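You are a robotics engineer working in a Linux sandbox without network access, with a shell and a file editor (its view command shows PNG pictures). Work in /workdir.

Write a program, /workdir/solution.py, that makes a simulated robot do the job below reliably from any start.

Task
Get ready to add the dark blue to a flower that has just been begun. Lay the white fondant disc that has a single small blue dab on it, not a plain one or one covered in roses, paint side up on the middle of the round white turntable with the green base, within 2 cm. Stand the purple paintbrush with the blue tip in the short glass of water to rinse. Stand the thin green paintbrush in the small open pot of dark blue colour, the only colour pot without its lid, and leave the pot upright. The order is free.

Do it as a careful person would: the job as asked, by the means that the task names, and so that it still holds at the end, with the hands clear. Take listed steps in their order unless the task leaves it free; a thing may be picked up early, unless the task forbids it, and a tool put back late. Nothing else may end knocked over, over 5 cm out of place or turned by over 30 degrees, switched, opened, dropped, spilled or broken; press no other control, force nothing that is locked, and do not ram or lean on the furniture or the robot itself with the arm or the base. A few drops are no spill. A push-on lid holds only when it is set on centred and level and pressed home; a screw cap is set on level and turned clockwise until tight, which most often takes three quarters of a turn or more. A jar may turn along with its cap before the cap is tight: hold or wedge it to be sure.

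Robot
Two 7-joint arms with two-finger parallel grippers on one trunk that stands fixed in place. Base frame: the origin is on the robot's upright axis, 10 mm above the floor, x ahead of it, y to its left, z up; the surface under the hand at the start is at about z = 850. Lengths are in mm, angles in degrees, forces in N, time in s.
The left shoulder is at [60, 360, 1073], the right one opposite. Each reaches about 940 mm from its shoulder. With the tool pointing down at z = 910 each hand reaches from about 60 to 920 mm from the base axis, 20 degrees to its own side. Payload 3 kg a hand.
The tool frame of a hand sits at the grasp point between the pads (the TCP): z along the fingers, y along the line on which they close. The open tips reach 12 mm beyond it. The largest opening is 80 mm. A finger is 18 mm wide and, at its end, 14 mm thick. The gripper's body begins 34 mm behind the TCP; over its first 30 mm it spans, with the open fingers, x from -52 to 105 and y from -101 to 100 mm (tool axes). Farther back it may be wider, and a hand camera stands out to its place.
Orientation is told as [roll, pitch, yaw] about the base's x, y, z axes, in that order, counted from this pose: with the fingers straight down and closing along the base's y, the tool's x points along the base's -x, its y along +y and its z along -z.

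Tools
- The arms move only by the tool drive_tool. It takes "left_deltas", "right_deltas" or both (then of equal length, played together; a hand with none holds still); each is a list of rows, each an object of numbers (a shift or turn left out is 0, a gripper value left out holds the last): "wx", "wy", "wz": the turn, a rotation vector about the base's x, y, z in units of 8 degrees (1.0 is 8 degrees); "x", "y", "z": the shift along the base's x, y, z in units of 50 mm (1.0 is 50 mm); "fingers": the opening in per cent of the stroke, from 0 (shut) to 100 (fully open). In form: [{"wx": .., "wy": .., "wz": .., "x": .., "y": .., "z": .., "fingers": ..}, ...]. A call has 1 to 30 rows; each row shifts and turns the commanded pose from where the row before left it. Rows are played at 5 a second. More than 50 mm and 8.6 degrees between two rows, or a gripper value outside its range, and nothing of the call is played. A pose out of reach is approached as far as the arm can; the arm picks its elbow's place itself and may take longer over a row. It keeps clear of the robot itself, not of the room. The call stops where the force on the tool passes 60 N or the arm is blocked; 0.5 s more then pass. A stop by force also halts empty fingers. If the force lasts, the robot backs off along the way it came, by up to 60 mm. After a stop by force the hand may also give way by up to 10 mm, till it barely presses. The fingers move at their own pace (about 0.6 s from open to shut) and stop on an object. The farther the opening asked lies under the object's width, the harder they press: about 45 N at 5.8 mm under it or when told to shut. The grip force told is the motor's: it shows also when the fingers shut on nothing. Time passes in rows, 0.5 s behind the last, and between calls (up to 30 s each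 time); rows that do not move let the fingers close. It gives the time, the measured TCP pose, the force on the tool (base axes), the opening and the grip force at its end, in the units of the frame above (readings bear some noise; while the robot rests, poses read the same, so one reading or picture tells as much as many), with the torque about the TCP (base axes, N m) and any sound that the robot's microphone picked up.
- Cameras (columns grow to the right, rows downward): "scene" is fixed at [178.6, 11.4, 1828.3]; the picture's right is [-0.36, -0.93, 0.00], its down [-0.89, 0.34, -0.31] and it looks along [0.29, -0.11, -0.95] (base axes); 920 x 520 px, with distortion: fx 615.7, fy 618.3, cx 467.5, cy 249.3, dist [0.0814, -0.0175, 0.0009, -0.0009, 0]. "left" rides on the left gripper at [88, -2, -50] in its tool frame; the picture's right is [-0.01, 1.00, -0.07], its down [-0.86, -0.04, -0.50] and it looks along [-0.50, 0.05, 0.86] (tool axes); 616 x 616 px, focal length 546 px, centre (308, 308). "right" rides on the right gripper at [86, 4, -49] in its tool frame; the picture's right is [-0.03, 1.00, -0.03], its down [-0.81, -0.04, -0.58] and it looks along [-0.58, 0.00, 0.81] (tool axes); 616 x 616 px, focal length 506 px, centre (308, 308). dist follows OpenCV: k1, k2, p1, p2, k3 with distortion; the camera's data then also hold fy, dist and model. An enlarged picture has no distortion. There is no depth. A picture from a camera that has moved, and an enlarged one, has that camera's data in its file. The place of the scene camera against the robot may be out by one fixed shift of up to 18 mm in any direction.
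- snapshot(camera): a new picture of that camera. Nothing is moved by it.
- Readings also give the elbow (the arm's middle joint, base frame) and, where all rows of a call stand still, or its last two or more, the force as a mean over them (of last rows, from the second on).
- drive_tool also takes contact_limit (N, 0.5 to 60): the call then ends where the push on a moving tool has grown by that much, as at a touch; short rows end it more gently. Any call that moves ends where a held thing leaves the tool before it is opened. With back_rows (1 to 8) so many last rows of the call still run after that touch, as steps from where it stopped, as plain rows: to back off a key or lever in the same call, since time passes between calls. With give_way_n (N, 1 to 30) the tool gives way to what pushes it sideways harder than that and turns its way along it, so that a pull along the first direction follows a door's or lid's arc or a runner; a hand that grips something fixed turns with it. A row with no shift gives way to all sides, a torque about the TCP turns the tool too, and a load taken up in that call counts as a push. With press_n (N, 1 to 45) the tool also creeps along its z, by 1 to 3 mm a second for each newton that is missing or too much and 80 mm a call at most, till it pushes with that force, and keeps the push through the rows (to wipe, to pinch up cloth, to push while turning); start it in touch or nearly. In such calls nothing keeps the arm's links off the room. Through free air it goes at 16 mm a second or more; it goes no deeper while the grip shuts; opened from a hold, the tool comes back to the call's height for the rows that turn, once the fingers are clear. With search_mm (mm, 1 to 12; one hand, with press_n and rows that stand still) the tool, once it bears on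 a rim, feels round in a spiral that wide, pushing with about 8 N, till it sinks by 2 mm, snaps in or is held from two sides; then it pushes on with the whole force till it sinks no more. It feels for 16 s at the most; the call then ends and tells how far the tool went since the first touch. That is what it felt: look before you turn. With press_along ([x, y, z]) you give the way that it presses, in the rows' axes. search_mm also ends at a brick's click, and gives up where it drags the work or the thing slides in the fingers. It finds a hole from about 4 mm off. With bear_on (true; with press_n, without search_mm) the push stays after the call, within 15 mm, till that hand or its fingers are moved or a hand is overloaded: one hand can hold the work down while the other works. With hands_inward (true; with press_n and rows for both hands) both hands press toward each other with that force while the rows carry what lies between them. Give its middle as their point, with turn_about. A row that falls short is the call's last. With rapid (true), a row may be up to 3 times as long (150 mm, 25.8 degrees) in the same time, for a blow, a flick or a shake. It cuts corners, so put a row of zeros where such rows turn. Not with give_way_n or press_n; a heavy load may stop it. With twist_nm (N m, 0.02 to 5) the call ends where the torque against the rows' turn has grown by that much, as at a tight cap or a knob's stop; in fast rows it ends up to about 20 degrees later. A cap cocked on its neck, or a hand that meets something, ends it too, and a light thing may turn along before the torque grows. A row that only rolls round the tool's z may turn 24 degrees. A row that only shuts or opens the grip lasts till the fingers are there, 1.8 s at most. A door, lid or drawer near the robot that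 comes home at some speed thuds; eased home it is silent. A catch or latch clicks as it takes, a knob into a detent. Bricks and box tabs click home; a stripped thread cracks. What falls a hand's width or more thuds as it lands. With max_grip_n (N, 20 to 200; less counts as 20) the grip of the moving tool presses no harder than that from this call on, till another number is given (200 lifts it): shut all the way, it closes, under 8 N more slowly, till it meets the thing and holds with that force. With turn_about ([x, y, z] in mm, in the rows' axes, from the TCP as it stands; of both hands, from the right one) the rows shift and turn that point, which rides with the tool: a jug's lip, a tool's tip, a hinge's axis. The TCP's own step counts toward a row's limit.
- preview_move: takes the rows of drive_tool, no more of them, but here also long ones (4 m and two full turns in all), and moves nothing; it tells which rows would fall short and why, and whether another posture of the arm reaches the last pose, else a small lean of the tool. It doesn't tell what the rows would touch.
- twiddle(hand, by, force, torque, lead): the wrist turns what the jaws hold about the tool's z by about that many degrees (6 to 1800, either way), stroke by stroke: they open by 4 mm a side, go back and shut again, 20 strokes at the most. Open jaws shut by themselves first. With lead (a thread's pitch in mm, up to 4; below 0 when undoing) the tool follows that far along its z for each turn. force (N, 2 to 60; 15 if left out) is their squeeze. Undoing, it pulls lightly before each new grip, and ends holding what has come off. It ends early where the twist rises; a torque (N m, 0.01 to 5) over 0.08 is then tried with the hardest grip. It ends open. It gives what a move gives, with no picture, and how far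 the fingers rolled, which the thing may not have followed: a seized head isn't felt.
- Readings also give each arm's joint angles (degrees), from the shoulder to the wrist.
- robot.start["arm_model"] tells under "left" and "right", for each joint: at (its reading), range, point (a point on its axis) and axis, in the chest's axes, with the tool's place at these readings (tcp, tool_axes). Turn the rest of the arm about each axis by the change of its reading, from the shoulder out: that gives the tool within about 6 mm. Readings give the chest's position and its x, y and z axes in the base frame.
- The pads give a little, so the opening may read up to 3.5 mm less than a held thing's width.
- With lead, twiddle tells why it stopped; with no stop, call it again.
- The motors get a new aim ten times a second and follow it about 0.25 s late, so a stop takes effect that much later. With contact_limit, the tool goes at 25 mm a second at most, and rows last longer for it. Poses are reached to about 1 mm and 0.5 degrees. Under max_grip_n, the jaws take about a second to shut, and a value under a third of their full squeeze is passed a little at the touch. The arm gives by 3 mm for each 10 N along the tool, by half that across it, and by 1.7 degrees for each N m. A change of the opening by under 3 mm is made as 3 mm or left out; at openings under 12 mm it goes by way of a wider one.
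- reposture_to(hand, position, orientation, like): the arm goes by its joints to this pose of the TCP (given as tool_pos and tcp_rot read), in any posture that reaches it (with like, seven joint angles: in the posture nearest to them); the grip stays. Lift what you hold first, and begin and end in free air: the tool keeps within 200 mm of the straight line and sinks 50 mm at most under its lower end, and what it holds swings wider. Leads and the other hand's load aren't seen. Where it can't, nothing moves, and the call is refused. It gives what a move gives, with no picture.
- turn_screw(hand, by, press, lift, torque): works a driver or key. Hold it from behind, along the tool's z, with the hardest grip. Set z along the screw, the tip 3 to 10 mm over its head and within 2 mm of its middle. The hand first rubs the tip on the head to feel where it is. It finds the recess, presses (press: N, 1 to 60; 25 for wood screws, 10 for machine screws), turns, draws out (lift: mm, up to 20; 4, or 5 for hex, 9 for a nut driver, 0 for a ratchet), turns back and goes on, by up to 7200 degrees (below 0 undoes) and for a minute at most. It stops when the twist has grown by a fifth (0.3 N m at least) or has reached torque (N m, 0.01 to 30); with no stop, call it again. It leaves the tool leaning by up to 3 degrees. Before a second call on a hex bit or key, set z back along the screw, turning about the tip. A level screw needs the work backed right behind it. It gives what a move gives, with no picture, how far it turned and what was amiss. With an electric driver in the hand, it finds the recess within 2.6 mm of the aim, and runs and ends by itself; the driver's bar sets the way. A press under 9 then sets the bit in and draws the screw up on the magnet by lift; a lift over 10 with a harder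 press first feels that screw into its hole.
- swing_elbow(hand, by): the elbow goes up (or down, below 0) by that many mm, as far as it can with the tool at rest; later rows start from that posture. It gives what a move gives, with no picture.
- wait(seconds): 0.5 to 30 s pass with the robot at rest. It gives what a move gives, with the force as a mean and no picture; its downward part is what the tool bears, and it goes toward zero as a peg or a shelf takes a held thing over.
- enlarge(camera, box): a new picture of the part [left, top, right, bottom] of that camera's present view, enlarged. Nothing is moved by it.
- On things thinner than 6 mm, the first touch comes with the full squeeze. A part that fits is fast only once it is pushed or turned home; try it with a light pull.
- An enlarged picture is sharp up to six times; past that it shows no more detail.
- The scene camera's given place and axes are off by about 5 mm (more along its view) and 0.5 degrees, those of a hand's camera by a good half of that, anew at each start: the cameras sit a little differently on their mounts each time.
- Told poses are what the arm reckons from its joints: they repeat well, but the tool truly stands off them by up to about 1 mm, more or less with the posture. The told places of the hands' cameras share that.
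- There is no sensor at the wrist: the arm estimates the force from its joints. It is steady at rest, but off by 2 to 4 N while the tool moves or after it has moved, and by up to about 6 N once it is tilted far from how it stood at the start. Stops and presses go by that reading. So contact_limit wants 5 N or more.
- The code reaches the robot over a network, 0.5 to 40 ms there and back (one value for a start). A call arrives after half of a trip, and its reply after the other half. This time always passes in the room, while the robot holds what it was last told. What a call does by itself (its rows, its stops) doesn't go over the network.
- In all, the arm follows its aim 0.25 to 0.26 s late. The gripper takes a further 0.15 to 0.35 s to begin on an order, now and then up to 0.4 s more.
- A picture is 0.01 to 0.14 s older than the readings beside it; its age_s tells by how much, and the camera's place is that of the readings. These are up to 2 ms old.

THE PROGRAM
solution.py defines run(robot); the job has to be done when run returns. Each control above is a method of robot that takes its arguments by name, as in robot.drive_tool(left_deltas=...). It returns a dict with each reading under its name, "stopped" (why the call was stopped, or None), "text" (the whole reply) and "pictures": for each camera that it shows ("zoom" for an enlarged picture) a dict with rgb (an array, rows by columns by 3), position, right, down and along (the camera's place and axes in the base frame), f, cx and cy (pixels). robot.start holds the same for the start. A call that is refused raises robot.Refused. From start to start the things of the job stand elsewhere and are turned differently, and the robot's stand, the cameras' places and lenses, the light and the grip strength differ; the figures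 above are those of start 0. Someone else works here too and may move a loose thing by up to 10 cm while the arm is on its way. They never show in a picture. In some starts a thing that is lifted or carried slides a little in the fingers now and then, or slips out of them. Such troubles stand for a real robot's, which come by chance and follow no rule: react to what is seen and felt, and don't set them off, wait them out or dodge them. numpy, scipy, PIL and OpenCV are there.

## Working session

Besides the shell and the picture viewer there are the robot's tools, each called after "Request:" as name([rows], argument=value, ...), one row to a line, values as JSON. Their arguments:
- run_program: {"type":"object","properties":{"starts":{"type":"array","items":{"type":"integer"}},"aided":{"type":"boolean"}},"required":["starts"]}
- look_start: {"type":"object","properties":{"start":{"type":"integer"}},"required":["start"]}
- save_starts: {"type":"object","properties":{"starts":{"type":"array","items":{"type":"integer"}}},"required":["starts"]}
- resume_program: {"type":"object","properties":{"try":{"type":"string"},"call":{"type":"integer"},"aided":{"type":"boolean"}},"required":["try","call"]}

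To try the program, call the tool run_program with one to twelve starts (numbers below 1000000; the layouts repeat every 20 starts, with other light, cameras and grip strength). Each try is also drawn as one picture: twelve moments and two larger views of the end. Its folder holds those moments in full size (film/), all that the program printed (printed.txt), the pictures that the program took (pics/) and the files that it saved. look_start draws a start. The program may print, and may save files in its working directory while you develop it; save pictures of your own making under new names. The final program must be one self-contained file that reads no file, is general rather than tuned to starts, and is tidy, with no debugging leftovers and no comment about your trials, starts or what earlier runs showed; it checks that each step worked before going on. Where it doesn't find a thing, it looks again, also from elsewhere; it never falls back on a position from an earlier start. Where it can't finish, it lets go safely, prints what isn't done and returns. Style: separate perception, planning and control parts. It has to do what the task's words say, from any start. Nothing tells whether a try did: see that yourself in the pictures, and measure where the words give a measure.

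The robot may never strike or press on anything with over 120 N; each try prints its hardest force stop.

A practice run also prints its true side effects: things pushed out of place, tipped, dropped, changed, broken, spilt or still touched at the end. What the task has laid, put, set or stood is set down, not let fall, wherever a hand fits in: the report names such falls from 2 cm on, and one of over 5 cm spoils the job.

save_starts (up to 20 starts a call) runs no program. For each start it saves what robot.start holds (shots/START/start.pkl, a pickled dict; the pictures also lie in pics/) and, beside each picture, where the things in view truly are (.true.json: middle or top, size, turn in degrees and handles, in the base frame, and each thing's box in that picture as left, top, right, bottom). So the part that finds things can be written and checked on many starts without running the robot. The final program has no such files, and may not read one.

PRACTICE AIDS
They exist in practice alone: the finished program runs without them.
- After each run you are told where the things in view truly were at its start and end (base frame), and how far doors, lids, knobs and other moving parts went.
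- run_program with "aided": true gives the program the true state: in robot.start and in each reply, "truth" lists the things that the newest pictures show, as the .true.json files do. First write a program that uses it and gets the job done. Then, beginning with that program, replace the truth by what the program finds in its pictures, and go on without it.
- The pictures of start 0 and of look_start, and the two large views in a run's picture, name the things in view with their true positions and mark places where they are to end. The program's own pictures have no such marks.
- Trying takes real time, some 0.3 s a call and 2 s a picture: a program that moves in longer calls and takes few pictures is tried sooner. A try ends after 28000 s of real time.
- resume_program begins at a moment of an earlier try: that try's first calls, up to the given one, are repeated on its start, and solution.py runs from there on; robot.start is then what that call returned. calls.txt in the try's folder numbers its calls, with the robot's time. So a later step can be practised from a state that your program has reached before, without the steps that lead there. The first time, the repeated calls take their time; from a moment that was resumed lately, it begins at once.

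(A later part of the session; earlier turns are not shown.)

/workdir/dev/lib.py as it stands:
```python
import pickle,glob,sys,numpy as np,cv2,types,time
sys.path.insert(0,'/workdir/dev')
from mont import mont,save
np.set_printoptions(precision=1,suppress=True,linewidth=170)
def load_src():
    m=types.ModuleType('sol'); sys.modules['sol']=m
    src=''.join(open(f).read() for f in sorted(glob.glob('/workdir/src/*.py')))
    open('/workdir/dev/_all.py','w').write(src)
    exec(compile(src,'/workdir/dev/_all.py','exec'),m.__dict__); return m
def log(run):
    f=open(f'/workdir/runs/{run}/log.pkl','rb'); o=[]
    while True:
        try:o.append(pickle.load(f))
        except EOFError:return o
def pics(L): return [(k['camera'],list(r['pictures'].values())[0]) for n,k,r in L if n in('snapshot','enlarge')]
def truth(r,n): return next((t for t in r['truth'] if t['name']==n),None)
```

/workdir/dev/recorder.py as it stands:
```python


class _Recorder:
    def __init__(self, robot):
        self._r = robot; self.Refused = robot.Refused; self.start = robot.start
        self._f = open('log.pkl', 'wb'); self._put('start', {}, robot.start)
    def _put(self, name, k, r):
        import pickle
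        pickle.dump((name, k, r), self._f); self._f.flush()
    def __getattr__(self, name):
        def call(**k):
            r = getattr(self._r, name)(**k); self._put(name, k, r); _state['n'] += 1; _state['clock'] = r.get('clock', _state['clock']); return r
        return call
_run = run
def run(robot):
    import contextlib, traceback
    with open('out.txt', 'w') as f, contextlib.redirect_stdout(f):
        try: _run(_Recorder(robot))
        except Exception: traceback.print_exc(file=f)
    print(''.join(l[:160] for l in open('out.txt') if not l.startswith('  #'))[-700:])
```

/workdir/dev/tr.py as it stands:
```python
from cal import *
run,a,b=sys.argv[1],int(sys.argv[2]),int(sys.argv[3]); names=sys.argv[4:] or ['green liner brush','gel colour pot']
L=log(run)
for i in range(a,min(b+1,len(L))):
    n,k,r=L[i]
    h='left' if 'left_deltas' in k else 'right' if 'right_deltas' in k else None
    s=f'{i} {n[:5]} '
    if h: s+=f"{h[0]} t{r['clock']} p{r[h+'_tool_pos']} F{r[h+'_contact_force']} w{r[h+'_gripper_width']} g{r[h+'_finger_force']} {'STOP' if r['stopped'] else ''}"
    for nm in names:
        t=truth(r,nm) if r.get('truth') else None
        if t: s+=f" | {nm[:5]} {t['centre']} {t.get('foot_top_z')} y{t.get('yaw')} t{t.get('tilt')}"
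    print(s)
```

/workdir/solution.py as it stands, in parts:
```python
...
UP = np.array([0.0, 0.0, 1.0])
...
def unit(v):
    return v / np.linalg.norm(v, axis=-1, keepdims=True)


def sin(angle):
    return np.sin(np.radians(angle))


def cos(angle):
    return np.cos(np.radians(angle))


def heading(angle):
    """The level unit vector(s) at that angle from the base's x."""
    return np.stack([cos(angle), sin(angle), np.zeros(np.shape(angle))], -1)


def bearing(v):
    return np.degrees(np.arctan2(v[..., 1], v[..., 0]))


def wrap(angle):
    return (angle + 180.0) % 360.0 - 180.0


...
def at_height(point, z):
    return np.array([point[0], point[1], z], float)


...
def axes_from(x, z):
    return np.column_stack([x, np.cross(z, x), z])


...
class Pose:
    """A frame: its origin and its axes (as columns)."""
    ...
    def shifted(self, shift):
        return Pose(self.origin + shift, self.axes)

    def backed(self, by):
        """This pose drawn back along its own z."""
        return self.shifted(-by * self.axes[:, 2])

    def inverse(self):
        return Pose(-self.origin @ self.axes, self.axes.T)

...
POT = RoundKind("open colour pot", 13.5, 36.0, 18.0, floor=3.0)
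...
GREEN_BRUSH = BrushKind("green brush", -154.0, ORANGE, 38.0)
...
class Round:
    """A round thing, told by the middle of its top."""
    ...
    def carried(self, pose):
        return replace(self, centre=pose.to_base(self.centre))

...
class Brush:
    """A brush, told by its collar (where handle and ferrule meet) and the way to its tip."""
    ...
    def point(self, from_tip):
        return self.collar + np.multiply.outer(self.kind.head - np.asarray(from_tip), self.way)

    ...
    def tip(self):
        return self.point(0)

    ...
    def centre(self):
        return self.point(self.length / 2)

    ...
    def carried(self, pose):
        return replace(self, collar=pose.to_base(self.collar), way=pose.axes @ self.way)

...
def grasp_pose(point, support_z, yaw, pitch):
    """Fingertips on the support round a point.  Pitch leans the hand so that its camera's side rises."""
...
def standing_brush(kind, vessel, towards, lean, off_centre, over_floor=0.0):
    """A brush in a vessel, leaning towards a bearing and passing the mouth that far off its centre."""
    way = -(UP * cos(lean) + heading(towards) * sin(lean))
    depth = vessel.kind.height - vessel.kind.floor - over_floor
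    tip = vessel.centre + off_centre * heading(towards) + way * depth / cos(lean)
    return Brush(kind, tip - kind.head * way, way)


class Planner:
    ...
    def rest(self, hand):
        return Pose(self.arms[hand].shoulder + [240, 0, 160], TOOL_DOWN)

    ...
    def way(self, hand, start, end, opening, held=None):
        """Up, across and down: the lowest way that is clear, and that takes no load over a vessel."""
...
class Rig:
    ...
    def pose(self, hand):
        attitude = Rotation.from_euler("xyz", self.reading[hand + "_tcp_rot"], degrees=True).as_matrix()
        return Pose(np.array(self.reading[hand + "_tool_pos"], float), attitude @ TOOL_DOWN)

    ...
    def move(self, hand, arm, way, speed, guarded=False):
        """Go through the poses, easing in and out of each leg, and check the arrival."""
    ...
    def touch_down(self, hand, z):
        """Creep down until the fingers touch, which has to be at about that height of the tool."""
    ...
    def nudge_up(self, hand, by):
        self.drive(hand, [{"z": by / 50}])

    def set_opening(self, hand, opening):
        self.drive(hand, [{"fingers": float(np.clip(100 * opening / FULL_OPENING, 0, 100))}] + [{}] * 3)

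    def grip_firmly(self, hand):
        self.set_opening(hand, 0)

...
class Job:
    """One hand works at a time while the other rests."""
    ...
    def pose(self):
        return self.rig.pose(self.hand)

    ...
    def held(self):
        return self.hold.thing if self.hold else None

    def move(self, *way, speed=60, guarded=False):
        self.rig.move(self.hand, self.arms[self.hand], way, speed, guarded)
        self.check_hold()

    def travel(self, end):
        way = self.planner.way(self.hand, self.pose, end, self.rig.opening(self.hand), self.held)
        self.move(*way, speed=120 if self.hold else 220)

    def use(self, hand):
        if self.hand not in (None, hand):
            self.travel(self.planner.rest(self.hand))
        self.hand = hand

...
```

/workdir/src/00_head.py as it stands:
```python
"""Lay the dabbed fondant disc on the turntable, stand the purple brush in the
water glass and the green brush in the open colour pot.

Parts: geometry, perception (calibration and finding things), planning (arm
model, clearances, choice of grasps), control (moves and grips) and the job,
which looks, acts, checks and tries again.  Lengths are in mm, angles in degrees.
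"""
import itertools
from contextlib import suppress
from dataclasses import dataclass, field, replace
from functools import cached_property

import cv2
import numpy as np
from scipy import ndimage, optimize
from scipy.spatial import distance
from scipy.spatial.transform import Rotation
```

View /workdir/view/a.png

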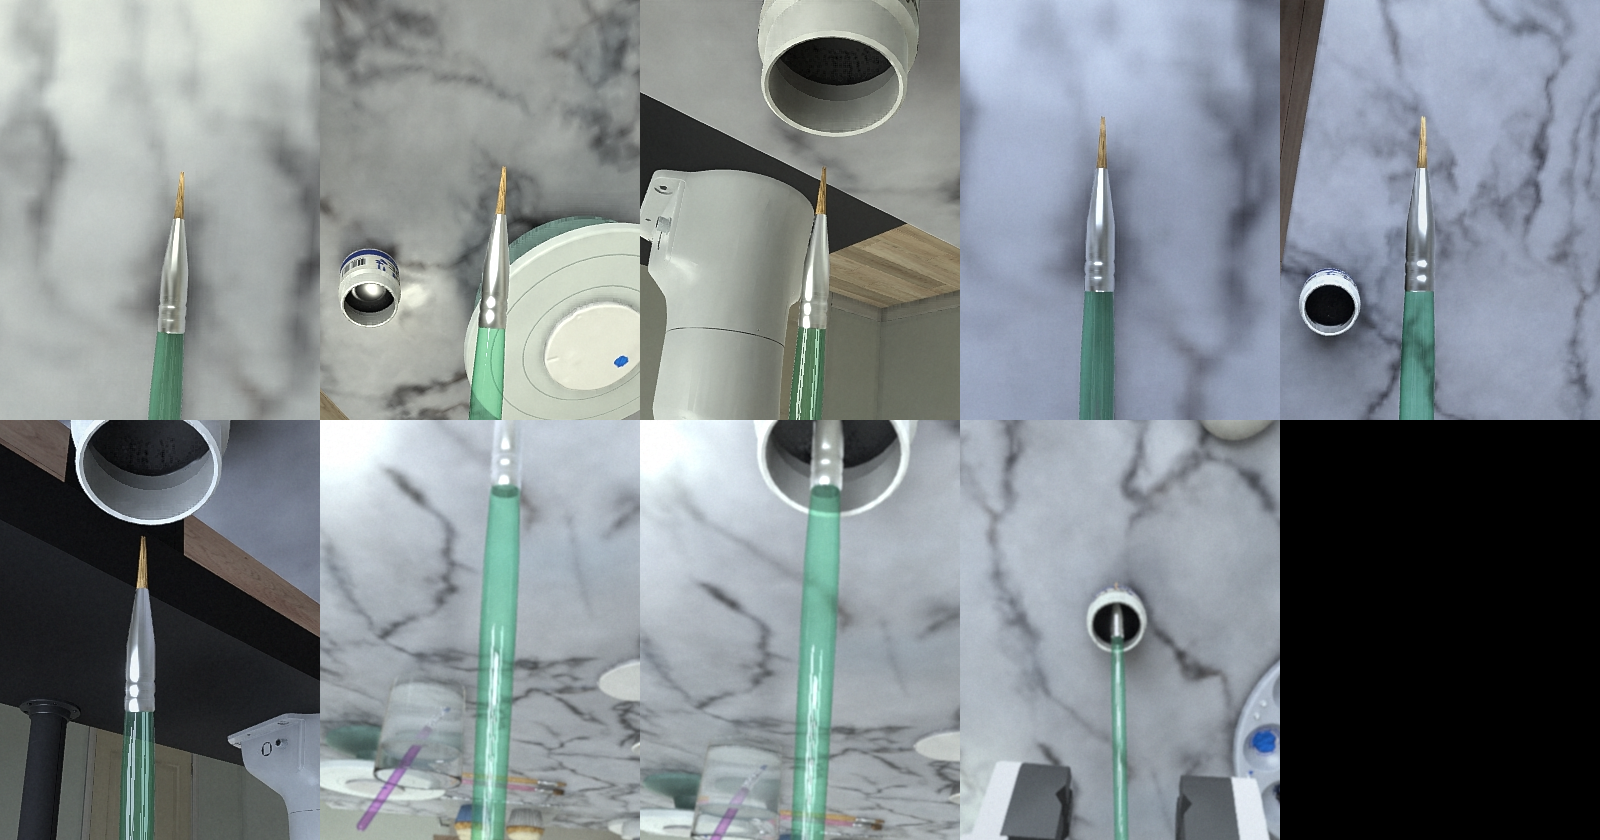

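```bash
cd /workdir && cat > dev/exp_pot.py <<'E'

def T(J,n): return next((t for t in J.rig.reading['truth'] if t['name']==n),None)
def tb(t,k=GREEN_BRUSH):
    u=heading(t['yaw'])*sin(t['tilt'])+UP*cos(t['tilt'])
    if t['tilt']<100: u=-heading(t['yaw'])
    return Brush(k,np.array(t['centre'])+u*(k.handle-k.head)/2,u)
def pose_for(held,pot,towards,lean,off,z):
    b=standing_brush(held.kind,pot,towards,lean,off,z-pot.kind.floor)
    return pose_on(held,b,towards,lean)
def pose_on(held,b,towards,lean):
    wanted=axes_from(b.way,heading(towards)*cos(lean)-UP*sin(lean))
    axes=wanted@axes_from(held.way,unit(np.cross(held.way,[0,1,0]))).T
    return Pose(b.tip-axes@held.tip,axes)
def run(robot):
    J=Job(robot);P=J.planner
    for hand in ('right','left'):J.use(hand)
    J.travel(P.rest('left'))
    def see():
        J.rig.reading['truth']=robot.snapshot(camera='scene')['truth']+robot.snapshot(camera='left')['truth']
    see()
    z=J.layout.table_z=T(J,'gel colour pot')['foot_top_z'][0]
    def pot(): return Round(POT,at_height(T(J,'gel colour pot')['centre'],z+36))
    b=tb(T(J,'green liner brush'));b.collar[2]=z+3.7
    g=grasp_pose(b.point(92),z,bearing(-b.way),30)
    J.rig.set_opening('left',22);J.travel(g.shifted(30*UP));J.move(g.shifted(3*UP),speed=20);J.rig.touch_down('left',g.origin[2]);J.rig.nudge_up('left',.4)
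    J.rig.grip_firmly('left');held=b.carried(J.pose.inverse());held=replace(held,collar=held.collar*[1,0,1],way=unit(held.way*[1,0,1]))
    J.move(J.pose.shifted(20*UP),speed=30)
    tw=-40
    p=pot();J.travel(pose_for(held,p,tw,20,-10,55));see()
    def state(tag):
        t=T(J,'green liner brush');b=tb(t);q=pot();d=heading(tw)
        m=b.tip-b.way*(q.centre[2]-b.tip[2])/max(.1,-b.way[2])
        print(f"{tag} lean{180-t['tilt']} dyaw{wrap(t['yaw']-tw-180):.0f} tip{(b.tip-q.centre)@d:.1f} z{b.tip[2]-z:.1f} m{(m-q.centre)@d:.1f} pot{(q.centre-p.centre)@d:.1f} t{T(J,'gel colour pot')['tilt']} F{J.rig.reading['left_contact_force'][2]}")
        return t
    J.move(pose_for(held,p,tw,20,0,42),pose_for(held,p,tw,20,0,8),speed=30)
    if PROBE:
        for zz in (5,4,3,2,1,0,-1):
            J.move(pose_for(held,p,tw,20,2,zz),speed=10);state(f'  #floor {zz}')
            if J.rig.reading['left_contact_force'][2]>5:break
        J.move(pose_for(held,p,tw,20,0,6),speed=10)
        for off in (-2,-4,-6,-8,0,2,4,6,8,10,12):
            J.move(pose_for(held,p,tw,20,off,6),speed=10);state(f'  #side {off}')
    for lean,off,zz in TRIALS:
        p=pot()
        J.move(pose_for(held,p,tw,22,1,8),pose_for(held,p,tw,lean,off,zz),speed=15);state(f'  #held {lean},{off},{zz}:')
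        J.rig.set_opening('left',22);t=state('  #      free')
        if t['tilt']<125:print('fell',lean,off,zz);return
        J.move(pose_on(held,tb(t),t['yaw']-180,180-t['tilt']).backed(-1),speed=30)
        J.rig.grip_firmly('left');held=tb(T(J,'green liner brush')).carried(J.pose.inverse());held=replace(held,collar=held.collar*[1,0,1],way=unit(held.way*[1,0,1]))
PROBE=True
TRIALS=[(30,7,3),(25,7,3),(20,8,3),(15,8,3),(34,7,3),(30,5,4),(25,5,4),(34,5,4),(30,9,4),(30,3,4),(30,6,6),(25,3,5),(20,1.5,4.5)]
E
sed -i 's/^import itertools$/import itertools/' src/00_head.py; cat src/*.py dev/exp_pot.py > solution.py; printf "\n_state={'n':0,'clock':0}\n" >> solution.py; cat dev/recorder.py >> solution.py; grep -E "disc" runs/008_start6/out.txt | cut -c1-140 | head -24; cd dev; python3 tr.py 008_start6 29 36 "part-painted topper"; python3 tr.py 008_start6 57 62 "part-painted topper"
```

```text
  #21 38.8 choose_grasp(dabbed disc[51) -> Choice(0.00,right,P[510.9, 112.4, 880.4] tilt0 yaw-0)
  #23 54.7 locate(dabbed disc) -> dabbed disc[510.5, 112.9, 872.4] s1.37
  #23 54.7 choose_grasp(dabbed disc[51) -> Choice(0.00,right,P[510.5, 112.9, 880.4] tilt0 yaw-0)
  #26 58.9 offset_in_sight(dabbed disc[51) -> [-0.9, 0.2, 0.0]
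  #28 61.6 offset_in_sight(dabbed disc[50) -> [-0.3, -0.3, 0.0]
  #32 67.3 offset_in_sight(dabbed disc[50) -> [-1.4, 0.1, 0.0]
  #34 70.1 grip_disc(dabbed disc[50) -> Hold(dabbed disc[1.1, -0.0, 7.3] s1.00 tip[1.1, -0.0, 7.3])
dabbed disc: the dabbed disc is not in the fingers
  #36 74.1 choose_grasp(dabbed disc[50) -> Choice(0.00,right,P[508.2, 112.9, 880.4] tilt0 yaw-0)
  #38 76.7 locate(dabbed disc) -> dabbed disc[510.3, 112.3, 872.4] s1.38
  #38 76.7 choose_grasp(dabbed disc[51) -> Choice(0.00,right,P[510.3, 112.3, 880.4] tilt0 yaw-0)
  #41 81.5 offset_in_sight(dabbed disc[51) -> [-0.7, -0.0, 0.0]
  #43 84.2 offset_in_sight RAISED the dabbed disc is not under the hand
dabbed disc: the dabbed disc is not under the hand
  #44 86.8 choose_grasp(dabbed disc[51) -> Choice(0.00,right,P[510.3, 112.3, 880.4] tilt0 yaw-0)
  #48 90.9 locate(dabbed disc) -> dabbed disc[452.4, 48.4, 872.4] s1.38
  #48 90.9 choose_grasp(dabbed disc[45) -> Choice(0.00,right,P[452.4, 48.4, 880.4] tilt0 yaw150)
  #51 98.7 offset_in_sight(dabbed disc[45) -> [1.5, 0.0, 0.0]
  #53 101.5 offset_in_sight(dabbed disc[45) -> [0.4, -0.2, 0.0]
  #57 107.0 offset_in_sight(dabbed disc[45) -> [0.1, 0.2, 0.0]
  #61 112.6 grip_disc(dabbed disc[45) -> Hold(dabbed disc[-0.9, -0.0, 7.5] s1.00 tip[-0.9, -0.0, 7.5])
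  #69 128.5 let_go(dabbed disc[56) -> None
  #73 133.0 is_done(dabbed disc) -> True
  #210 378.3 is_done(dabbed disc) -> True
29 drive r t63.9 p[509.2, 112.9, 882.2] F[0.9, 0.0, 0.0] w80.0 g0.1  | part- [511.0, 113.0, 870.0] [867.0, 872.0] y110.0 t0
30 drive r t66.6 p[509.1, 113.0, 879.7] F[1.6, 0.2, 0.7] w80.0 g0.0 STOP | part- [511.0, 113.0, 870.0] [867.0, 872.0] y110.0 t0
31 drive r t67.3 p[509.1, 113.0, 879.7] F[1.2, 0.0, 0.8] w80.0 g0.0  | part- [511.0, 113.0, 870.0] [867.0, 872.0] y110.0 t0
32 snaps  | part- [511.0, 113.0, 870.0] [867.0, 872.0] y110.0 t0
33 drive r t69.0 p[509.1, 113.0, 879.7] F[1.7, 0.3, 0.5] w71.0 g0.0  | part- [511.0, 113.0, 870.0] [867.0, 872.0] y110.0 t0
34 drive r t70.1 p[509.1, 113.0, 879.7] F[1.5, 0.4, 0.4] w64.6 g8.0 STOP | part- [511.0, 113.0, 870.0] [867.0, 872.0] y110.0 t0
35 drive r t71.8 p[509.3, 112.9, 900.0] F[0.0, -0.9, -0.6] w67.5 g0.0  | part- [511.0, 112.0, 870.0] [867.0, 872.0] y110.0 t0
36 drive r t74.1 p[509.0, 113.0, 983.3] F[0.9, 0.3, -0.3] w67.5 g0.0  | part- [511.0, 112.0, 870.0] [867.0, 872.0] y110.0 t0
57 snaps  | part- [453.0, 49.0, 870.0] [867.0, 872.0] y110.0 t0
58 drive r t108.5 p[455.1, 47.8, 879.9] F[0.0, -0.3, 0.9] w71.5 g0.0  | part- [453.0, 49.0, 870.0] [867.0, 872.0] y110.0 t0
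59 drive r t110.0 p[455.1, 47.8, 879.9] F[0.3, -0.4, 0.6] w67.2 g3.3  | part- [453.0, 49.0, 870.0] [867.0, 872.0] y110.0 t0
60 drive r t111.3 p[455.1, 47.8, 879.9] F[0.3, -0.5, 0.5] w70.2 g0.0  | part- [453.0, 49.0, 870.0] [867.0, 872.0] y110.0 t0
61 drive r t112.6 p[455.1, 47.8, 879.9] F[0.3, -0.4, 0.5] w64.6 g12.5 STOP | part- [453.0, 49.0, 870.0] [868.0, 872.0] y110.0 t0
62 drive r t114.3 p[454.7, 48.0, 899.5] F[-0.7, -0.1, -0.6] w64.6 g12.9  | part- [453.0, 49.0, 890.0] [887.0, 892.0] y110.0 t0
```

Request:
run_program(starts=[2], aided=true)

```text
start 2: the program ran to its end; ended at 68 s after 40 calls; force stops 0; side effects: none; picture: runs/009_start2/film.png
truly, at the start (base frame, mm): part-painted topper middle [540.0, -24.0, 855.0], turned 171.0 degrees; turntable top top [496.0, -275.0, 902.0], turned -92.0 degrees; purple paintbrush middle [695.0, -81.0, 856.0], turned -59.0 degrees; water glass middle [657.0, -221.0, 892.0], turned 50.0 degrees; green liner brush middle [517.0, 251.0, 856.0], turned -92.0 degrees; gel colour pot middle [580.0, 76.0, 870.0], turned -126.0 degrees; turntable plate middle [496.0, -275.0, 897.0], turned to -0.0 degrees (shut 0.0, open 360.0); icing turntable middle [496.0, -275.0, 871.0], turned -92.0 degrees; orange wash brush middle [659.0, -383.0, 856.0], turned 177.0 degrees; fondant lump middle [675.0, 359.0, 863.0]; paint palette middle [770.0, 130.0, 860.0], turned -44.0 degrees; pink dusting brush middle [663.0, -428.0, 856.0], turned 173.0 degrees; gold dust pan middle [772.0, -209.0, 859.0], turned -62.0 degrees; cocktail stick middle [758.0, 306.0, 857.0], turned -34.0 degrees; cocktail stick middle [769.0, 298.0, 857.0], turned -34.0 degrees; stick dish middle [774.0, 295.0, 857.0],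 turned -124.0 degrees
truly, at the end (base frame, mm): part-painted topper middle [540.0, -24.0, 855.0], turned 171.0 degrees; turntable top top [496.0, -275.0, 902.0], turned -92.0 degrees; purple paintbrush middle [695.0, -81.0, 856.0], turned -59.0 degrees; water glass middle [657.0, -221.0, 892.0], turned 50.0 degrees; green liner brush middle [648.0, 60.0, 856.0], turned 44.0 degrees; gel colour pot middle [579.0, 80.0, 870.0], turned -141.0 degrees; plain topper middle [729.0, -40.0, 855.0], turned -90.0 degrees; paint palette middle [770.0, 130.0, 860.0], turned -44.0 degrees; stick dish middle [774.0, 295.0, 857.0], turned -124.0 degrees; pink lid middle [873.0, -50.0, 886.0], turned -96.0 degrees; gel colour pot middle [873.0, -50.0, 870.0], turned -96.0 degrees; white lid middle [897.0, 7.0, 886.0], turned -78.0 degrees; gel colour pot middle [897.0, 7.0, 870.0], turned -78.0 degrees; gold dust pan middle [772.0, -209.0, 859.0], turned -62.0 degrees; blue lid middle [931.0, 93.0, 858.0], turned -104.0 degrees; green lid middle [890.0, -109.0, 886.0], turned -105.0 degrees
truly, parts that move: turntable plate turns from 0 (shut) to 360 (open) degrees: -0 at the start, -0 to -0 on the way, -0 at the end
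fell 25 7 3
```

```bash
cd /workdir && cat runs/009_start2/out.txt; cd dev; python3 - <<'E'
from cal import *
L=log('008_start6')
for i in (30,33,34,58,59,60,61): print(i,L[i][1]['right_deltas'][0],L[i][2]['stopped'],L[i][2]['right_gripper_width'])
print(L[34][2]['text'][:500])
for run in ['007_start0']+[f'008_start{s}' for s in range(1,6)]:
    L=log(run)
    print(run,[(round(k['right_deltas'][0]['fingers']*.8,1),r['right_gripper_width'],r['right_finger_force'],bool(r['stopped'])) for n,k,r in L[:60] if 'right_deltas' in k and 50<k['right_deltas'][0].get('fingers',0)<100])
E
```

```text
  #floor 5 lean21 dyaw0 tip-13.6 z2.8 m-0.9 pot0.0 t0 F-1.1
  #floor 4 lean21 dyaw0 tip-12.3 z2.8 m0.4 pot0.0 t0 F-0.7
  #floor 3 lean21 dyaw0 tip-13.8 z0.8 m-0.3 pot0.0 t0 F0.6
  #floor 2 lean21 dyaw0 tip-13.0 z0.8 m0.5 pot-0.8 t0 F-0.1
  #floor 1 lean22 dyaw0 tip-14.2 z-0.7 m0.6 pot-1.4 t0 F0.6
  #floor 0 lean21 dyaw0 tip-13.1 z-2.2 m1.5 pot-1.4 t0 F2.2
  #floor -1 lean21 dyaw0 tip-13.0 z-2.2 m1.7 pot-2.2 t15 F4.7
  #side -2 lean22 dyaw1 tip-8.9 z5.3 m3.5 pot-8.3 t0 F-1.2
  #side -4 lean22 dyaw0 tip-11.6 z4.3 m1.2 pot-8.3 t0 F-0.3
  #side -6 lean22 dyaw0 tip-13.1 z4.3 m-0.3 pot-8.3 t0 F-0.4
  #side -8 lean22 dyaw0 tip-13.9 z5.3 m-1.5 pot-9.6 t0 F-0.9
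  #side 0 lean22 dyaw0 tip-6.8 z4.3 m6.0 pot-9.6 t0 F-1.7
  #side 2 lean22 dyaw0 tip-5.5 z4.3 m7.3 pot-8.1 t0 F-1.2
  #side 4 lean22 dyaw0 tip-5.4 z4.3 m7.4 pot-6.6 t0 F-1.9
  #side 6 lean22 dyaw0 tip-4.2 z5.3 m8.2 pot-5.1 t0 F-1.4
  #side 8 lean21 dyaw0 tip-3.6 z3.8 m8.7 pot-2.2 t0 F-1.2
  #side 10 lean21 dyaw0 tip-2.4 z3.8 m10.0 pot-2.2 t0 F-1.9
  #side 12 lean22 dyaw0 tip-4.2 z5.3 m8.2 pot0.6 t0 F-2.3
  #held 30,7,3: lean32 dyaw0 tip-14.7 z3.3 m5.7 pot-2.2 t0 F-1.0
  #      free lean35 dyaw-7 tip-14.9 z2.5 m8.4 pot-2.8 t0 F-1.1
  #held 25,7,3: lean25 dyaw1 tip-7.3 z3.9 m7.7 pot-1.4 t0 F0.3
  #      free lean91 dyaw-96 tip57.7 z4.0 m91.2 pot-1.4 t0 F0.4
fell 25 7 3
30 {'z': -0.012} stopped in row 11 (right hand): the force on the tool changed by as much as was asked; the commanded pose now lies on the row's line, as far along as the tool got 80.0
33 {'fingers': 89.125} None 71.0
34 {'fingers': 83.5} stopped in row 4 (right hand): the held thing left the tool; the commanded pose is now the measured one 64.6
58 {'fingers': 89.125} None 71.5
59 {'fingers': 83.5} None 67.2
60 {'fingers': 88.0625} None 70.2
61 {'fingers': 82.4375} stopped in row 4 (right hand): the held thing left the tool; the commanded pose is now the measured one 64.6
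clock: 70.1
left_tool_pos: [300.4, 359.6, 1232.2]
left_tcp_rot: [0.1, 0.1, -0.3]
left_contact_force: [1.4, 0.2, -0.6]
left_mean force: [1.33, 0.13, -0.64]
left_moment: [0.1, 0.16, 0.08]
left_gripper_width: 80.0
left_finger_force: 0.1
left_joint angles: [13.4, -57.6, -7.1, 140.4, -6.1, 97.0, 8.5]
left_elbow: [-154.2, 422.0, 1311.9]
right_tool_pos: [509.1, 113.0, 879.7]
right_tcp_rot: [0.0, 0.0, -0.4]
right_contact_force: [1.5, 0.4, 0.4]
right_mean force: [1.59, 0.21, 0.46]
right_moment: [-0.2, 0.
007_start0 [(71.3, 71.0, 0.0, False), (66.8, 65.4, 3.8, False)]
008_start1 [(71.3, 71.0, 0.0, False), (66.8, 67.2, 0.4, False), (69.0, 70.2, 0.1, False), (64.5, 64.8, 2.6, False), (67.8, 67.8, 0.0, False), (63.3, 64.0, 3.6, False)]
008_start2 [(71.3, 71.0, 0.1, False), (66.8, 65.7, 7.4, True)]
008_start3 [(71.3, 71.0, 0.1, False), (66.8, 66.3, 4.8, True)]
008_start4 [(71.3, 70.9, 0.1, False), (66.8, 67.0, 0.6, False), (69.1, 69.8, 0.0, False), (64.6, 64.8, 6.9, True)]
008_start5 [(71.3, 71.1, 0.1, False), (66.8, 66.9, 0.1, False), (68.8, 69.9, 0.0, False), (64.3, 62.7, 3.2, False), (67.9, 67.5, 0.0, False), (63.5, 62.1, 4.2, True)]
```

```bash
cd /workdir
python3 - <<'E'
s=open('dev/exp_pot.py').read()
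a=s.index("    b=tb(T(J,'green liner brush'));b.collar");b=s.index("    def state(tag)")
s=s[:a]+'''    tw=-40
    def pick():
        J.travel(P.rest('left'));see()
        b=tb(T(J,'green liner brush'));b.collar[2]=z+3.7
        g=grasp_pose(b.point(92),z,bearing(-b.way),30)
        J.rig.set_opening('left',22);J.travel(g.shifted(30*UP));J.move(g.shifted(3*UP),speed=20);J.rig.touch_down('left',g.origin[2]);J.rig.nudge_up('left',.4)
        J.rig.grip_firmly('left');held=b.carried(J.pose.inverse());held=replace(held,collar=held.collar*[1,0,1],way=unit(held.way*[1,0,1]))
        J.move(J.pose.shifted(20*UP),speed=30)
        return held
    p=pot();held=pick();J.travel(pose_for(held,p,tw,20,-10,55));see()
'''+s[b:]
s=s.replace("for lean,off,zz in TRIALS:","for lean,off,zz,lat in TRIALS:").replace("pose_for(held,p,tw,lean,off,zz),speed=15);state(f'  #held {lean},{off},{zz}:')","pose_for(held,p,tw,lean,off,zz).shifted(lat*heading(tw+90)),speed=15);state(f'  #{lean},{off},{zz},{lat}:',' ')").replace("def state(tag):","def state(tag,end='\\n'):").replace("""[2]}")\n""","""[2]}",end=end)\n""").replace("'  #      free'","' ->'")
s=s[:s.index('PROBE=True')]+'''PROBE=False
TRIALS=[(35,7.5,3.5,0),(35,5,3.5,0),(35,10,3.5,0),(35,7.5,3.5,2.5),(35,7.5,1,0),(38,7.5,3.5,0),(35,5,5.5,0),(35,10,5.5,0),(33,7.5,3.5,0),(35,7.5,5.5,-2.5),(38,7.5,6,0),(33,5,5.5,0),(33,9,5.5,0),(35,7,8,0),(30,4,3.5,0),(30,7,5,0)]
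'''
open('dev/exp_pot.py','w').write(s)
E
cat > dev/bexp.sh <<'E'
cd /workdir; cat src/*.py dev/$1 > solution.py; printf "\n_state={'n':0,'clock':0}\n" >> solution.py; cat dev/recorder.py >> solution.py
E
sh dev/bexp.sh exp_pot.py; cd dev; python3 - <<'E'
from cal import *
for run in ['007_start0']+[f'008_start{s}' for s in range(1,7)]:
    L=log(run);o={}
    for n,k,r in L:
        for nm in('purple paintbrush','green liner brush'):
            t=truth(r,nm)
            if t:o[nm]=180-t['tilt']
    print(run,o)
E
```

```text
007_start0 {'purple paintbrush': 39, 'green liner brush': 34}
008_start1 {'purple paintbrush': 39, 'green liner brush': 34}
008_start2 {'purple paintbrush': 39, 'green liner brush': 39}
008_start3 {'purple paintbrush': 38, 'green liner brush': 91}
008_start4 {'purple paintbrush': 39, 'green liner brush': 91}
008_start5 {'purple paintbrush': 38, 'green liner brush': 90}
008_start6 {'purple paintbrush': 38, 'green liner brush': 47}
```

Request:
run_program(starts=[2,22,42], aided=true)

```text
start 2: the program ran to its end; ended at 180 s after 80 calls; force stops 0; side effects: none; picture: runs/010_start2/film.png
truly, at the start (base frame, mm): part-painted topper middle [540.0, -24.0, 855.0], turned 171.0 degrees; turntable top top [496.0, -275.0, 902.0], turned -92.0 degrees; purple paintbrush middle [695.0, -81.0, 856.0], turned -59.0 degrees; water glass middle [657.0, -221.0, 892.0], turned 50.0 degrees; green liner brush middle [517.0, 251.0, 856.0], turned -92.0 degrees; gel colour pot middle [580.0, 76.0, 870.0], turned -126.0 degrees; turntable plate middle [496.0, -275.0, 897.0], turned to -0.0 degrees (shut 0.0, open 360.0); icing turntable middle [496.0, -275.0, 871.0], turned -92.0 degrees; orange wash brush middle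 [659.0, -383.0, 856.0], turned 177.0 degrees; fondant lump middle [675.0, 359.0, 863.0]; paint palette middle [770.0, 130.0, 860.0], turned -44.0 degrees; pink dusting brush middle [663.0, -428.0, 856.0], turned 173.0 degrees; gold dust pan middle [772.0, -209.0, 859.0], turned -62.0 degrees; cocktail stick middle [758.0, 306.0, 857.0], turned -34.0 degrees; cocktail stick middle [769.0, 298.0, 857.0], turned -34.0 degrees; stick dish middle [774.0, 295.0, 857.0], turned -124.0 degrees
truly, at the end (base frame, mm): part-painted topper middle [540.0, -24.0, 855.0], turned 171.0 degrees; turntable top top [496.0, -275.0, 902.0], turned -92.0 degrees; purple paintbrush middle [695.0, -81.0, 856.0], turned -59.0 degrees; water glass middle [657.0, -221.0, 892.0], turned 50.0 degrees; green liner brush middle [643.0, 72.0, 856.0], turned 37.0 degrees; gel colour pot middle [579.0, 101.0, 870.0], turned -113.0 degrees; paint palette middle [770.0, 130.0, 860.0], turned -44.0 degrees; plain topper middle [729.0, -40.0, 855.0], turned -90.0 degrees; stick dish middle [774.0, 295.0, 857.0], turned -124.0 degrees; pink lid middle [873.0, -50.0, 886.0], turned -96.0 degrees; white lid middle [897.0, 7.0, 886.0], turned -78.0 degrees; gel colour pot middle [873.0, -50.0, 870.0], turned -96.0 degrees; gel colour pot middle [897.0, 7.0, 870.0], turned -78.0 degrees; blue lid middle [931.0, 93.0, 858.0], turned -104.0 degrees; gold dust pan middle [772.0, -209.0, 859.0], turned -62.0 degrees; green lid middle [890.0, -109.0, 886.0], turned -105.0 degrees
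truly, parts that move: turntable plate turns from 0 (shut) to 360 (open) degrees: -0 at the start, -0 to -0 on the way, -0 at the end
fell 30 7 5

start 22: the program ran to its end; ended at 185 s after 82 calls; force stops 0; side effects: brush green is still touched; picture: runs/010_start22/film.png
truly, at the start (base frame, mm): part-painted topper middle [540.0, -24.0, 855.0], turned 171.0 degrees; turntable top top [496.0, -275.0, 902.0], turned -92.0 degrees; purple paintbrush middle [695.0, -81.0, 856.0], turned -59.0 degrees; water glass middle [657.0, -221.0, 892.0], turned 50.0 degrees; green liner brush middle [517.0, 251.0, 856.0], turned -92.0 degrees; gel colour pot middle [580.0, 76.0, 870.0], turned -126.0 degrees; turntable plate middle [496.0, -275.0, 897.0], turned to 0.0 degrees (shut 0.0, open 360.0); paint palette middle [770.0, 130.0, 860.0], turned -44.0 degrees; plain topper middle [729.0, -40.0, 855.0], turned -90.0 degrees; fondant lump middle [675.0, 359.0, 863.0]; cocktail stick middle [758.0, 306.0, 857.0], turned -34.0 degrees; cocktail stick middle [769.0, 298.0, 857.0], turned -34.0 degrees; cocktail stick middle [779.0, 291.0, 857.0], turned -35.0 degrees; stick dish middle [774.0, 295.0, 857.0], turned -124.0 degrees; cocktail stick middle [791.0, 283.0, 857.0], turned -33.0 degrees; orange wash brush middle [659.0, -383.0, 856.0], turned 177.0 degrees
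truly, at the end (base frame, mm): part-painted topper middle [540.0, -24.0, 855.0], turned 171.0 degrees; turntable top top [496.0, -275.0, 902.0], turned -92.0 degrees; purple paintbrush middle [695.0, -81.0, 856.0], turned -59.0 degrees; water glass middle [657.0, -221.0, 892.0], turned 50.0 degrees; green liner brush middle [586.0, 62.0, 913.0], turned 128.0 degrees; plain topper middle [729.0, -40.0, 855.0], turned -90.0 degrees; paint palette middle [770.0, 130.0, 860.0], turned -44.0 degrees; pink lid middle [873.0, -50.0, 886.0], turned -96.0 degrees; cocktail stick middle [758.0, 306.0, 857.0], turned -34.0 degrees; cocktail stick middle [769.0, 298.0, 857.0], turned -34.0 degrees; stick dish middle [774.0, 295.0, 857.0], turned -124.0 degrees; cocktail stick middle [779.0, 291.0, 857.0], turned -35.0 degrees; gel colour pot middle [873.0, -50.0, 870.0], turned -96.0 degrees; cocktail stick middle [791.0, 283.0, 857.0], turned -33.0 degrees; white lid middle [897.0, 7.0, 886.0], turned -78.0 degrees; gel colour pot middle [897.0, 7.0, 870.0], turned -78.0 degrees
truly, parts that move: turntable plate turns from 0 (shut) to 360 (open) degrees: 0 at the start, 0 to 0 on the way, 0 at the end

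start 42: the program ran to its end; ended at 179 s after 82 calls; force stops 0; side effects: gel blue was pushed out of place; brush green is still touched; picture: runs/010_start42/film.png
truly, at the start (base frame, mm): part-painted topper middle [540.0, -24.0, 855.0], turned 171.0 degrees; turntable top top [496.0, -275.0, 902.0], turned -92.0 degrees; purple paintbrush middle [695.0, -81.0, 856.0], turned -59.0 degrees; water glass middle [657.0, -221.0, 892.0], turned 50.0 degrees; green liner brush middle [517.0, 251.0, 856.0], turned -92.0 degrees; gel colour pot middle [580.0, 76.0, 870.0], turned -126.0 degrees; turntable plate middle [496.0, -275.0, 897.0], turned to -0.0 degrees (shut 0.0, open 360.0); orange wash brush middle [659.0, -383.0, 856.0], turned 177.0 degrees; pink dusting brush middle [663.0, -429.0, 856.0], turned 173.0 degrees; gold dust pan middle [772.0, -209.0, 859.0], turned -62.0 degrees; fondant lump middle [675.0, 359.0, 863.0]; purple lid middle [868.0, -225.0, 886.0], turned -81.0 degrees; red lid middle [888.0, -283.0, 886.0], turned -102.0 degrees; cocktail stick middle [758.0, 306.0, 857.0], turned -34.0 degrees; cocktail stick middle [769.0, 298.0, 857.0], turned -34.0 degrees; gel colour pot middle [868.0, -225.0, 870.0], turned -81.0 degrees
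truly, at the end (base frame, mm): part-painted topper middle [540.0, -24.0, 855.0], turned 171.0 degrees; turntable top top [496.0, -275.0, 902.0], turned -92.0 degrees; purple paintbrush middle [695.0, -81.0, 856.0], turned -59.0 degrees; water glass middle [657.0, -221.0, 892.0], turned 50.0 degrees; green liner brush middle [581.0, 54.0, 918.0], turned 136.0 degrees; gel colour pot middle [560.0, 73.0, 870.0], turned -63.0 degrees; plain topper middle [729.0, -40.0, 855.0], turned -90.0 degrees; paint palette middle [770.0, 130.0, 860.0], turned -44.0 degrees; pink lid middle [873.0, -51.0, 886.0], turned -96.0 degrees; gel colour pot middle [873.0, -51.0, 870.0], turned -96.0 degrees; cocktail stick middle [758.0, 306.0, 857.0], turned -34.0 degrees; cocktail stick middle [769.0, 298.0, 857.0], turned -34.0 degrees; stick dish middle [774.0, 295.0, 857.0], turned -124.0 degrees; cocktail stick middle [779.0, 291.0, 857.0], turned -35.0 degrees; cocktail stick middle [791.0, 283.0, 857.0], turned -33.0 degrees; white lid middle [897.0, 7.0, 886.0], turned -78.0 degrees
truly, parts that move: turntable plate turns from 0 (shut) to 360 (open) degrees: -0 at the start, -0 to -0 on the way, -0 at the end
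```

```bash
cd /workdir && for r in runs/010_*; do echo $r; cat $r/out.txt | sed 's/dyaw/y/g; s/lean/L/g' | cut -c3-130; done
```

```text
runs/010_start2
#35,7.5,3.5,0: L36 y1 tip-14.2 z5.3 m8.1 pot-2.8 t1 F0.3  -> L34 y5 tip-14.1 z1.8 m8.9 pot-3.6 t0 F0.4
#35,5,3.5,0: L35 y0 tip-15.3 z2.5 m8.1 pot-2.1 t1 F0.4  -> L35 y9 tip-14.9 z2.5 m8.2 pot-2.8 t0 F0.3
#35,10,3.5,0: L35 y-3 tip-14.5 z3.5 m8.2 pot1.4 t0 F-0.5  -> L36 y-16 tip-14.5 z2.3 m9.0 pot0.8 t0 F-1.3
#35,7.5,3.5,2.5: L35 y5 tip-14.9 z3.5 m7.7 pot0.0 t0 F-0.3  -> L34 y4 tip-15.4 z1.8 m7.6 pot-0.6 t0 F-0.3
#35,7.5,1,0: L35 y0 tip-16.6 z1.5 m7.5 pot-0.8 t1 F3.2  -> L37 y6 tip-19.3 z1.1 m6.9 pot-0.8 t0 F0.3
#38,7.5,3.5,0: L38 y0 tip-17.1 z2.9 m8.7 pot-0.6 t3 F1.3  -> L35 y1 tip-16.2 z1.5 m7.9 pot-2.1 t0 F0.6
#35,5,5.5,0: L35 y1 tip-13.3 z5.5 m8.1 pot-3.5 t0 F-0.9  -> L39 y8 tip-19.2 z1.7 m8.3 pot-3.5 t0 F-0.8
#35,10,5.5,0: L35 y-2 tip-13.9 z5.5 m7.4 pot2.2 t0 F-0.3  -> L39 y-13 tip-18.7 z1.7 m8.3 pot2.2 t0 F-0.3
#33,7.5,3.5,0: L33 y4 tip-12.2 z4.1 m8.5 pot-0.6 t0 F-1.1  -> L34 y2 tip-14.2 z1.8 m8.9 pot-0.6 t0 F-0.5
#35,7.5,5.5,-2.5: L36 y-1 tip-15.1 z5.3 m7.2 pot-1.4 t0 F-1.2  -> L34 y3 tip-14.4 z1.8 m8.6 pot-2.2 t0 F-1.4
#38,7.5,6,0: L38 y-1 tip-14.9 z5.9 m8.6 pot-2.8 t3 F1.3  -> L38 y10 tip-18.9 z0.9 m8.1 pot-2.8 t0 F1.5
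#33,5,5.5,0: L33 y-1 tip-13.9 z5.1 m6.2 pot-1.3 t0 F1.0  -> L35 y-13 tip-14.1 z2.5 m8.8 pot-1.9 t0 F1.0
#33,9,5.5,0: L34 y4 tip-12.5 z6.8 m7.2 pot0.5 t0 F-1.4  -> L39 y7 tip-20.2 z1.7 m7.3 pot1.3 t0 F-1.3
#35,7,8,0: L35 y3 tip-10.3 z8.5 m8.9 pot-2.8 t0 F0.8  -> L39 y-12 tip-19.6 z1.7 m7.6 pot-2.8 t0 F0.9
#30,4,3.5,0: L30 y6 tip-11.7 z4.0 m6.7 pot-2.1 t0 F-3.2  -> L39 y3 tip-20.0 z1.7 m7.7 pot-2.1 t0 F-3.3
#30,7,5,0: L30 y2 tip-10.4 z5.0 m7.5 pot-0.6 t0 F0.5  -> L91 y-103 tip50.5 z4.0 m122.5 pot-0.6 t0 F0.6
ll 30 7 5
runs/010_start22
#35,7.5,3.5,0: L35 y0 tip-15.3 z2.5 m8.1 pot-1.4 t1 F0.3  -> L34 y4 tip-14.9 z1.8 m8.1 pot-2.2 t0 F0.1
#35,5,3.5,0: L35 y1 tip-14.5 z3.5 m8.2 pot-2.2 t1 F1.4  -> L35 y8 tip-15.3 z2.5 m7.9 pot-2.9 t0 F1.3
#35,10,3.5,0: L34 y1 tip-15.7 z0.8 m8.0 pot3.7 t0 F1.3  -> L35 y1 tip-16.2 z1.5 m7.9 pot3.7 t0 F0.9
#35,7.5,3.5,2.5: L35 y-1 tip-14.0 z3.5 m8.7 pot-1.8 t0 F0.4  -> L38 y16 tip-18.4 z0.9 m8.0 pot-1.8 t0 F0.2
#35,7.5,1,0: L36 y-5 tip-17.0 z2.3 m7.4 pot-0.6 t1 F2.5  -> L36 y-5 tip-17.0 z1.3 m8.1 pot-0.6 t0 F1.0
#38,7.5,3.5,0: L39 y1 tip-16.7 z4.7 m8.6 pot-2.2 t4 F0.8  -> L35 y5 tip-15.9 z1.5 m8.1 pot-5.0 t0 F0.6
#35,5,5.5,0: L35 y-2 tip-13.9 z6.5 m6.7 pot-2.2 t0 F-0.6  -> L39 y-17 tip-18.0 z1.7 m8.5 pot-2.2 t0 F-0.2
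#35,10,5.5,0: L35 y3 tip-14.0 z5.5 m7.3 pot3.6 t0 F1.8  -> L35 y9 tip-15.1 z1.5 m8.7 pot3.6 t0 F1.8
#33,7.5,3.5,0: L33 y-1 tip-13.7 z4.1 m7.0 pot-0.1 t0 F1.2  -> L36 y-9 tip-16.9 z2.3 m7.3 pot-0.1 t0 F1.2
#35,7.5,5.5,-2.5: L35 y2 tip-12.6 z5.5 m8.7 pot-1.5 t0 F1.8  -> L35 y5 tip-14.7 z2.5 m8.6 pot-1.5 t0 F1.9
#38,7.5,6,0: L38 y-2 tip-15.7 z5.9 m7.8 pot0.0 t2 F1.1  -> L39 y5 tip-19.4 z1.7 m8.3 pot-1.4 t0 F1.1
#33,5,5.5,0: L33 y1 tip-12.3 z5.1 m7.8 pot-2.9 t0 F0.6  -> L42 y-4 tip-20.8 z5.3 m6.7 pot-2.9 t0 F0.9
#33,9,5.5,0: L33 y1 tip-12.5 z5.1 m7.6 pot2.2 t0 F0.7  -> L39 y17 tip-17.7 z1.7 m8.8 pot2.2 t0 F0.7
#35,7,8,0: L34 y-2 tip-10.7 z7.8 m8.3 pot-0.6 t0 F1.7  -> L34 y-2 tip-14.8 z1.8 m8.2 pot-0.6 t0 F1.8
#30,4,3.5,0: L30 y1 tip-13.3 z4.0 m5.2 pot-1.4 t0 F0.9  -> L34 y-5 tip-14.7 z1.8 m8.3 pot-2.8 t0 F1.0
#30,7,5,0: L29 y1 tip-9.2 z4.3 m8.4 pot0.0 t0 F1.7  -> L39 y-13 tip-18.9 z1.7 m8.2 pot0.0 t0 F1.8
runs/010_start42
#35,7.5,3.5,0: L35 y0 tip-14.7 z3.5 m8.1 pot-1.4 t1 F0.3  -> L34 y4 tip-14.2 z1.8 m8.8 pot-2.2 t0 F0.5
#35,5,3.5,0: L35 y0 tip-14.7 z3.5 m8.1 pot-3.6 t0 F0.6  -> L35 y1 tip-15.4 z2.5 m8.0 pot-2.2 t0 F0.8
#35,10,3.5,0: L35 y2 tip-15.4 z2.5 m8.0 pot2.2 t0 F-0.2  -> L35 y2 tip-15.3 z2.5 m8.1 pot1.4 t0 F-0.1
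#35,7.5,3.5,2.5: L35 y0 tip-15.2 z3.5 m7.5 pot0.1 t1 F0.3  -> L36 y18 tip-13.6 z3.3 m9.0 pot-1.3 t0 F0.0
#35,7.5,1,0: L36 y-8 tip-16.6 z1.3 m8.4 pot-0.8 t0 F2.7  -> L36 y-11 tip-16.2 z1.3 m8.5 pot-0.8 t0 F0.6
#38,7.5,3.5,0: L38 y-4 tip-15.6 z3.9 m9.4 pot-1.5 t5 F1.2  -> L34 y3 tip-15.0 z0.8 m8.7 pot-3.7 t0 F0.6
#35,5,5.5,0: L34 y-1 tip-12.8 z5.8 m7.6 pot-2.2 t0 F0.3  -> L42 y13 tip-18.7 z5.3 m8.2 pot-2.2 t0 F0.1
#35,10,5.5,0: L35 y-1 tip-14.0 z5.5 m7.3 pot2.8 t0 F0.7  -> L34 y0 tip-14.3 z2.8 m8.1 pot2.8 t0 F0.7
#33,7.5,3.5,0: L33 y-1 tip-13.9 z3.1 m7.5 pot0.0 t0 F-0.3  -> L34 y-1 tip-15.0 z2.8 m7.4 pot0.0 t0 F-0.1
#35,7.5,5.5,-2.5: L35 y1 tip-13.5 z5.5 m7.8 pot-0.6 t0 F-0.2  -> L39 y-1 tip-19.7 z3.7 m6.4 pot-0.6 t0 F-0.2
#38,7.5,6,0: L38 y0 tip-15.1 z4.9 m9.2 pot0.0 t3 F0.3  -> L35 y-10 tip-15.0 z2.5 m8.0 pot-1.4 t0 F-0.2
#33,5,5.5,0: L33 y1 tip-13.1 z5.1 m7.0 pot-1.4 t0 F-0.9  -> L39 y7 tip-19.6 z1.7 m8.0 pot-1.4 t0 F-0.9
#33,9,5.5,0: L33 y4 tip-11.6 z6.1 m7.8 pot0.0 t0 F-0.5  -> L35 y-11 tip-14.9 z2.5 m8.1 pot0.0 t0 F-0.5
#35,7,8,0: L35 y0 tip-11.9 z7.5 m8.1 pot-0.6 t0 F0.5  -> L40 y13 tip-19.1 z2.6 m8.3 pot-0.6 t0 F0.3
#30,4,3.5,0: L30 y-5 tip-13.1 z4.0 m5.3 pot-1.4 t0 F0.5  -> L34 y-1 tip-14.3 z1.8 m8.7 pot-2.1 t0 F0.2
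#30,7,5,0: L30 y0 tip-9.8 z5.0 m8.1 pot-1.4 t0 F-0.4  -> L35 y-3 tip-15.3 z3.5 m7.4 pot-1.4 t0 F-0.7
```

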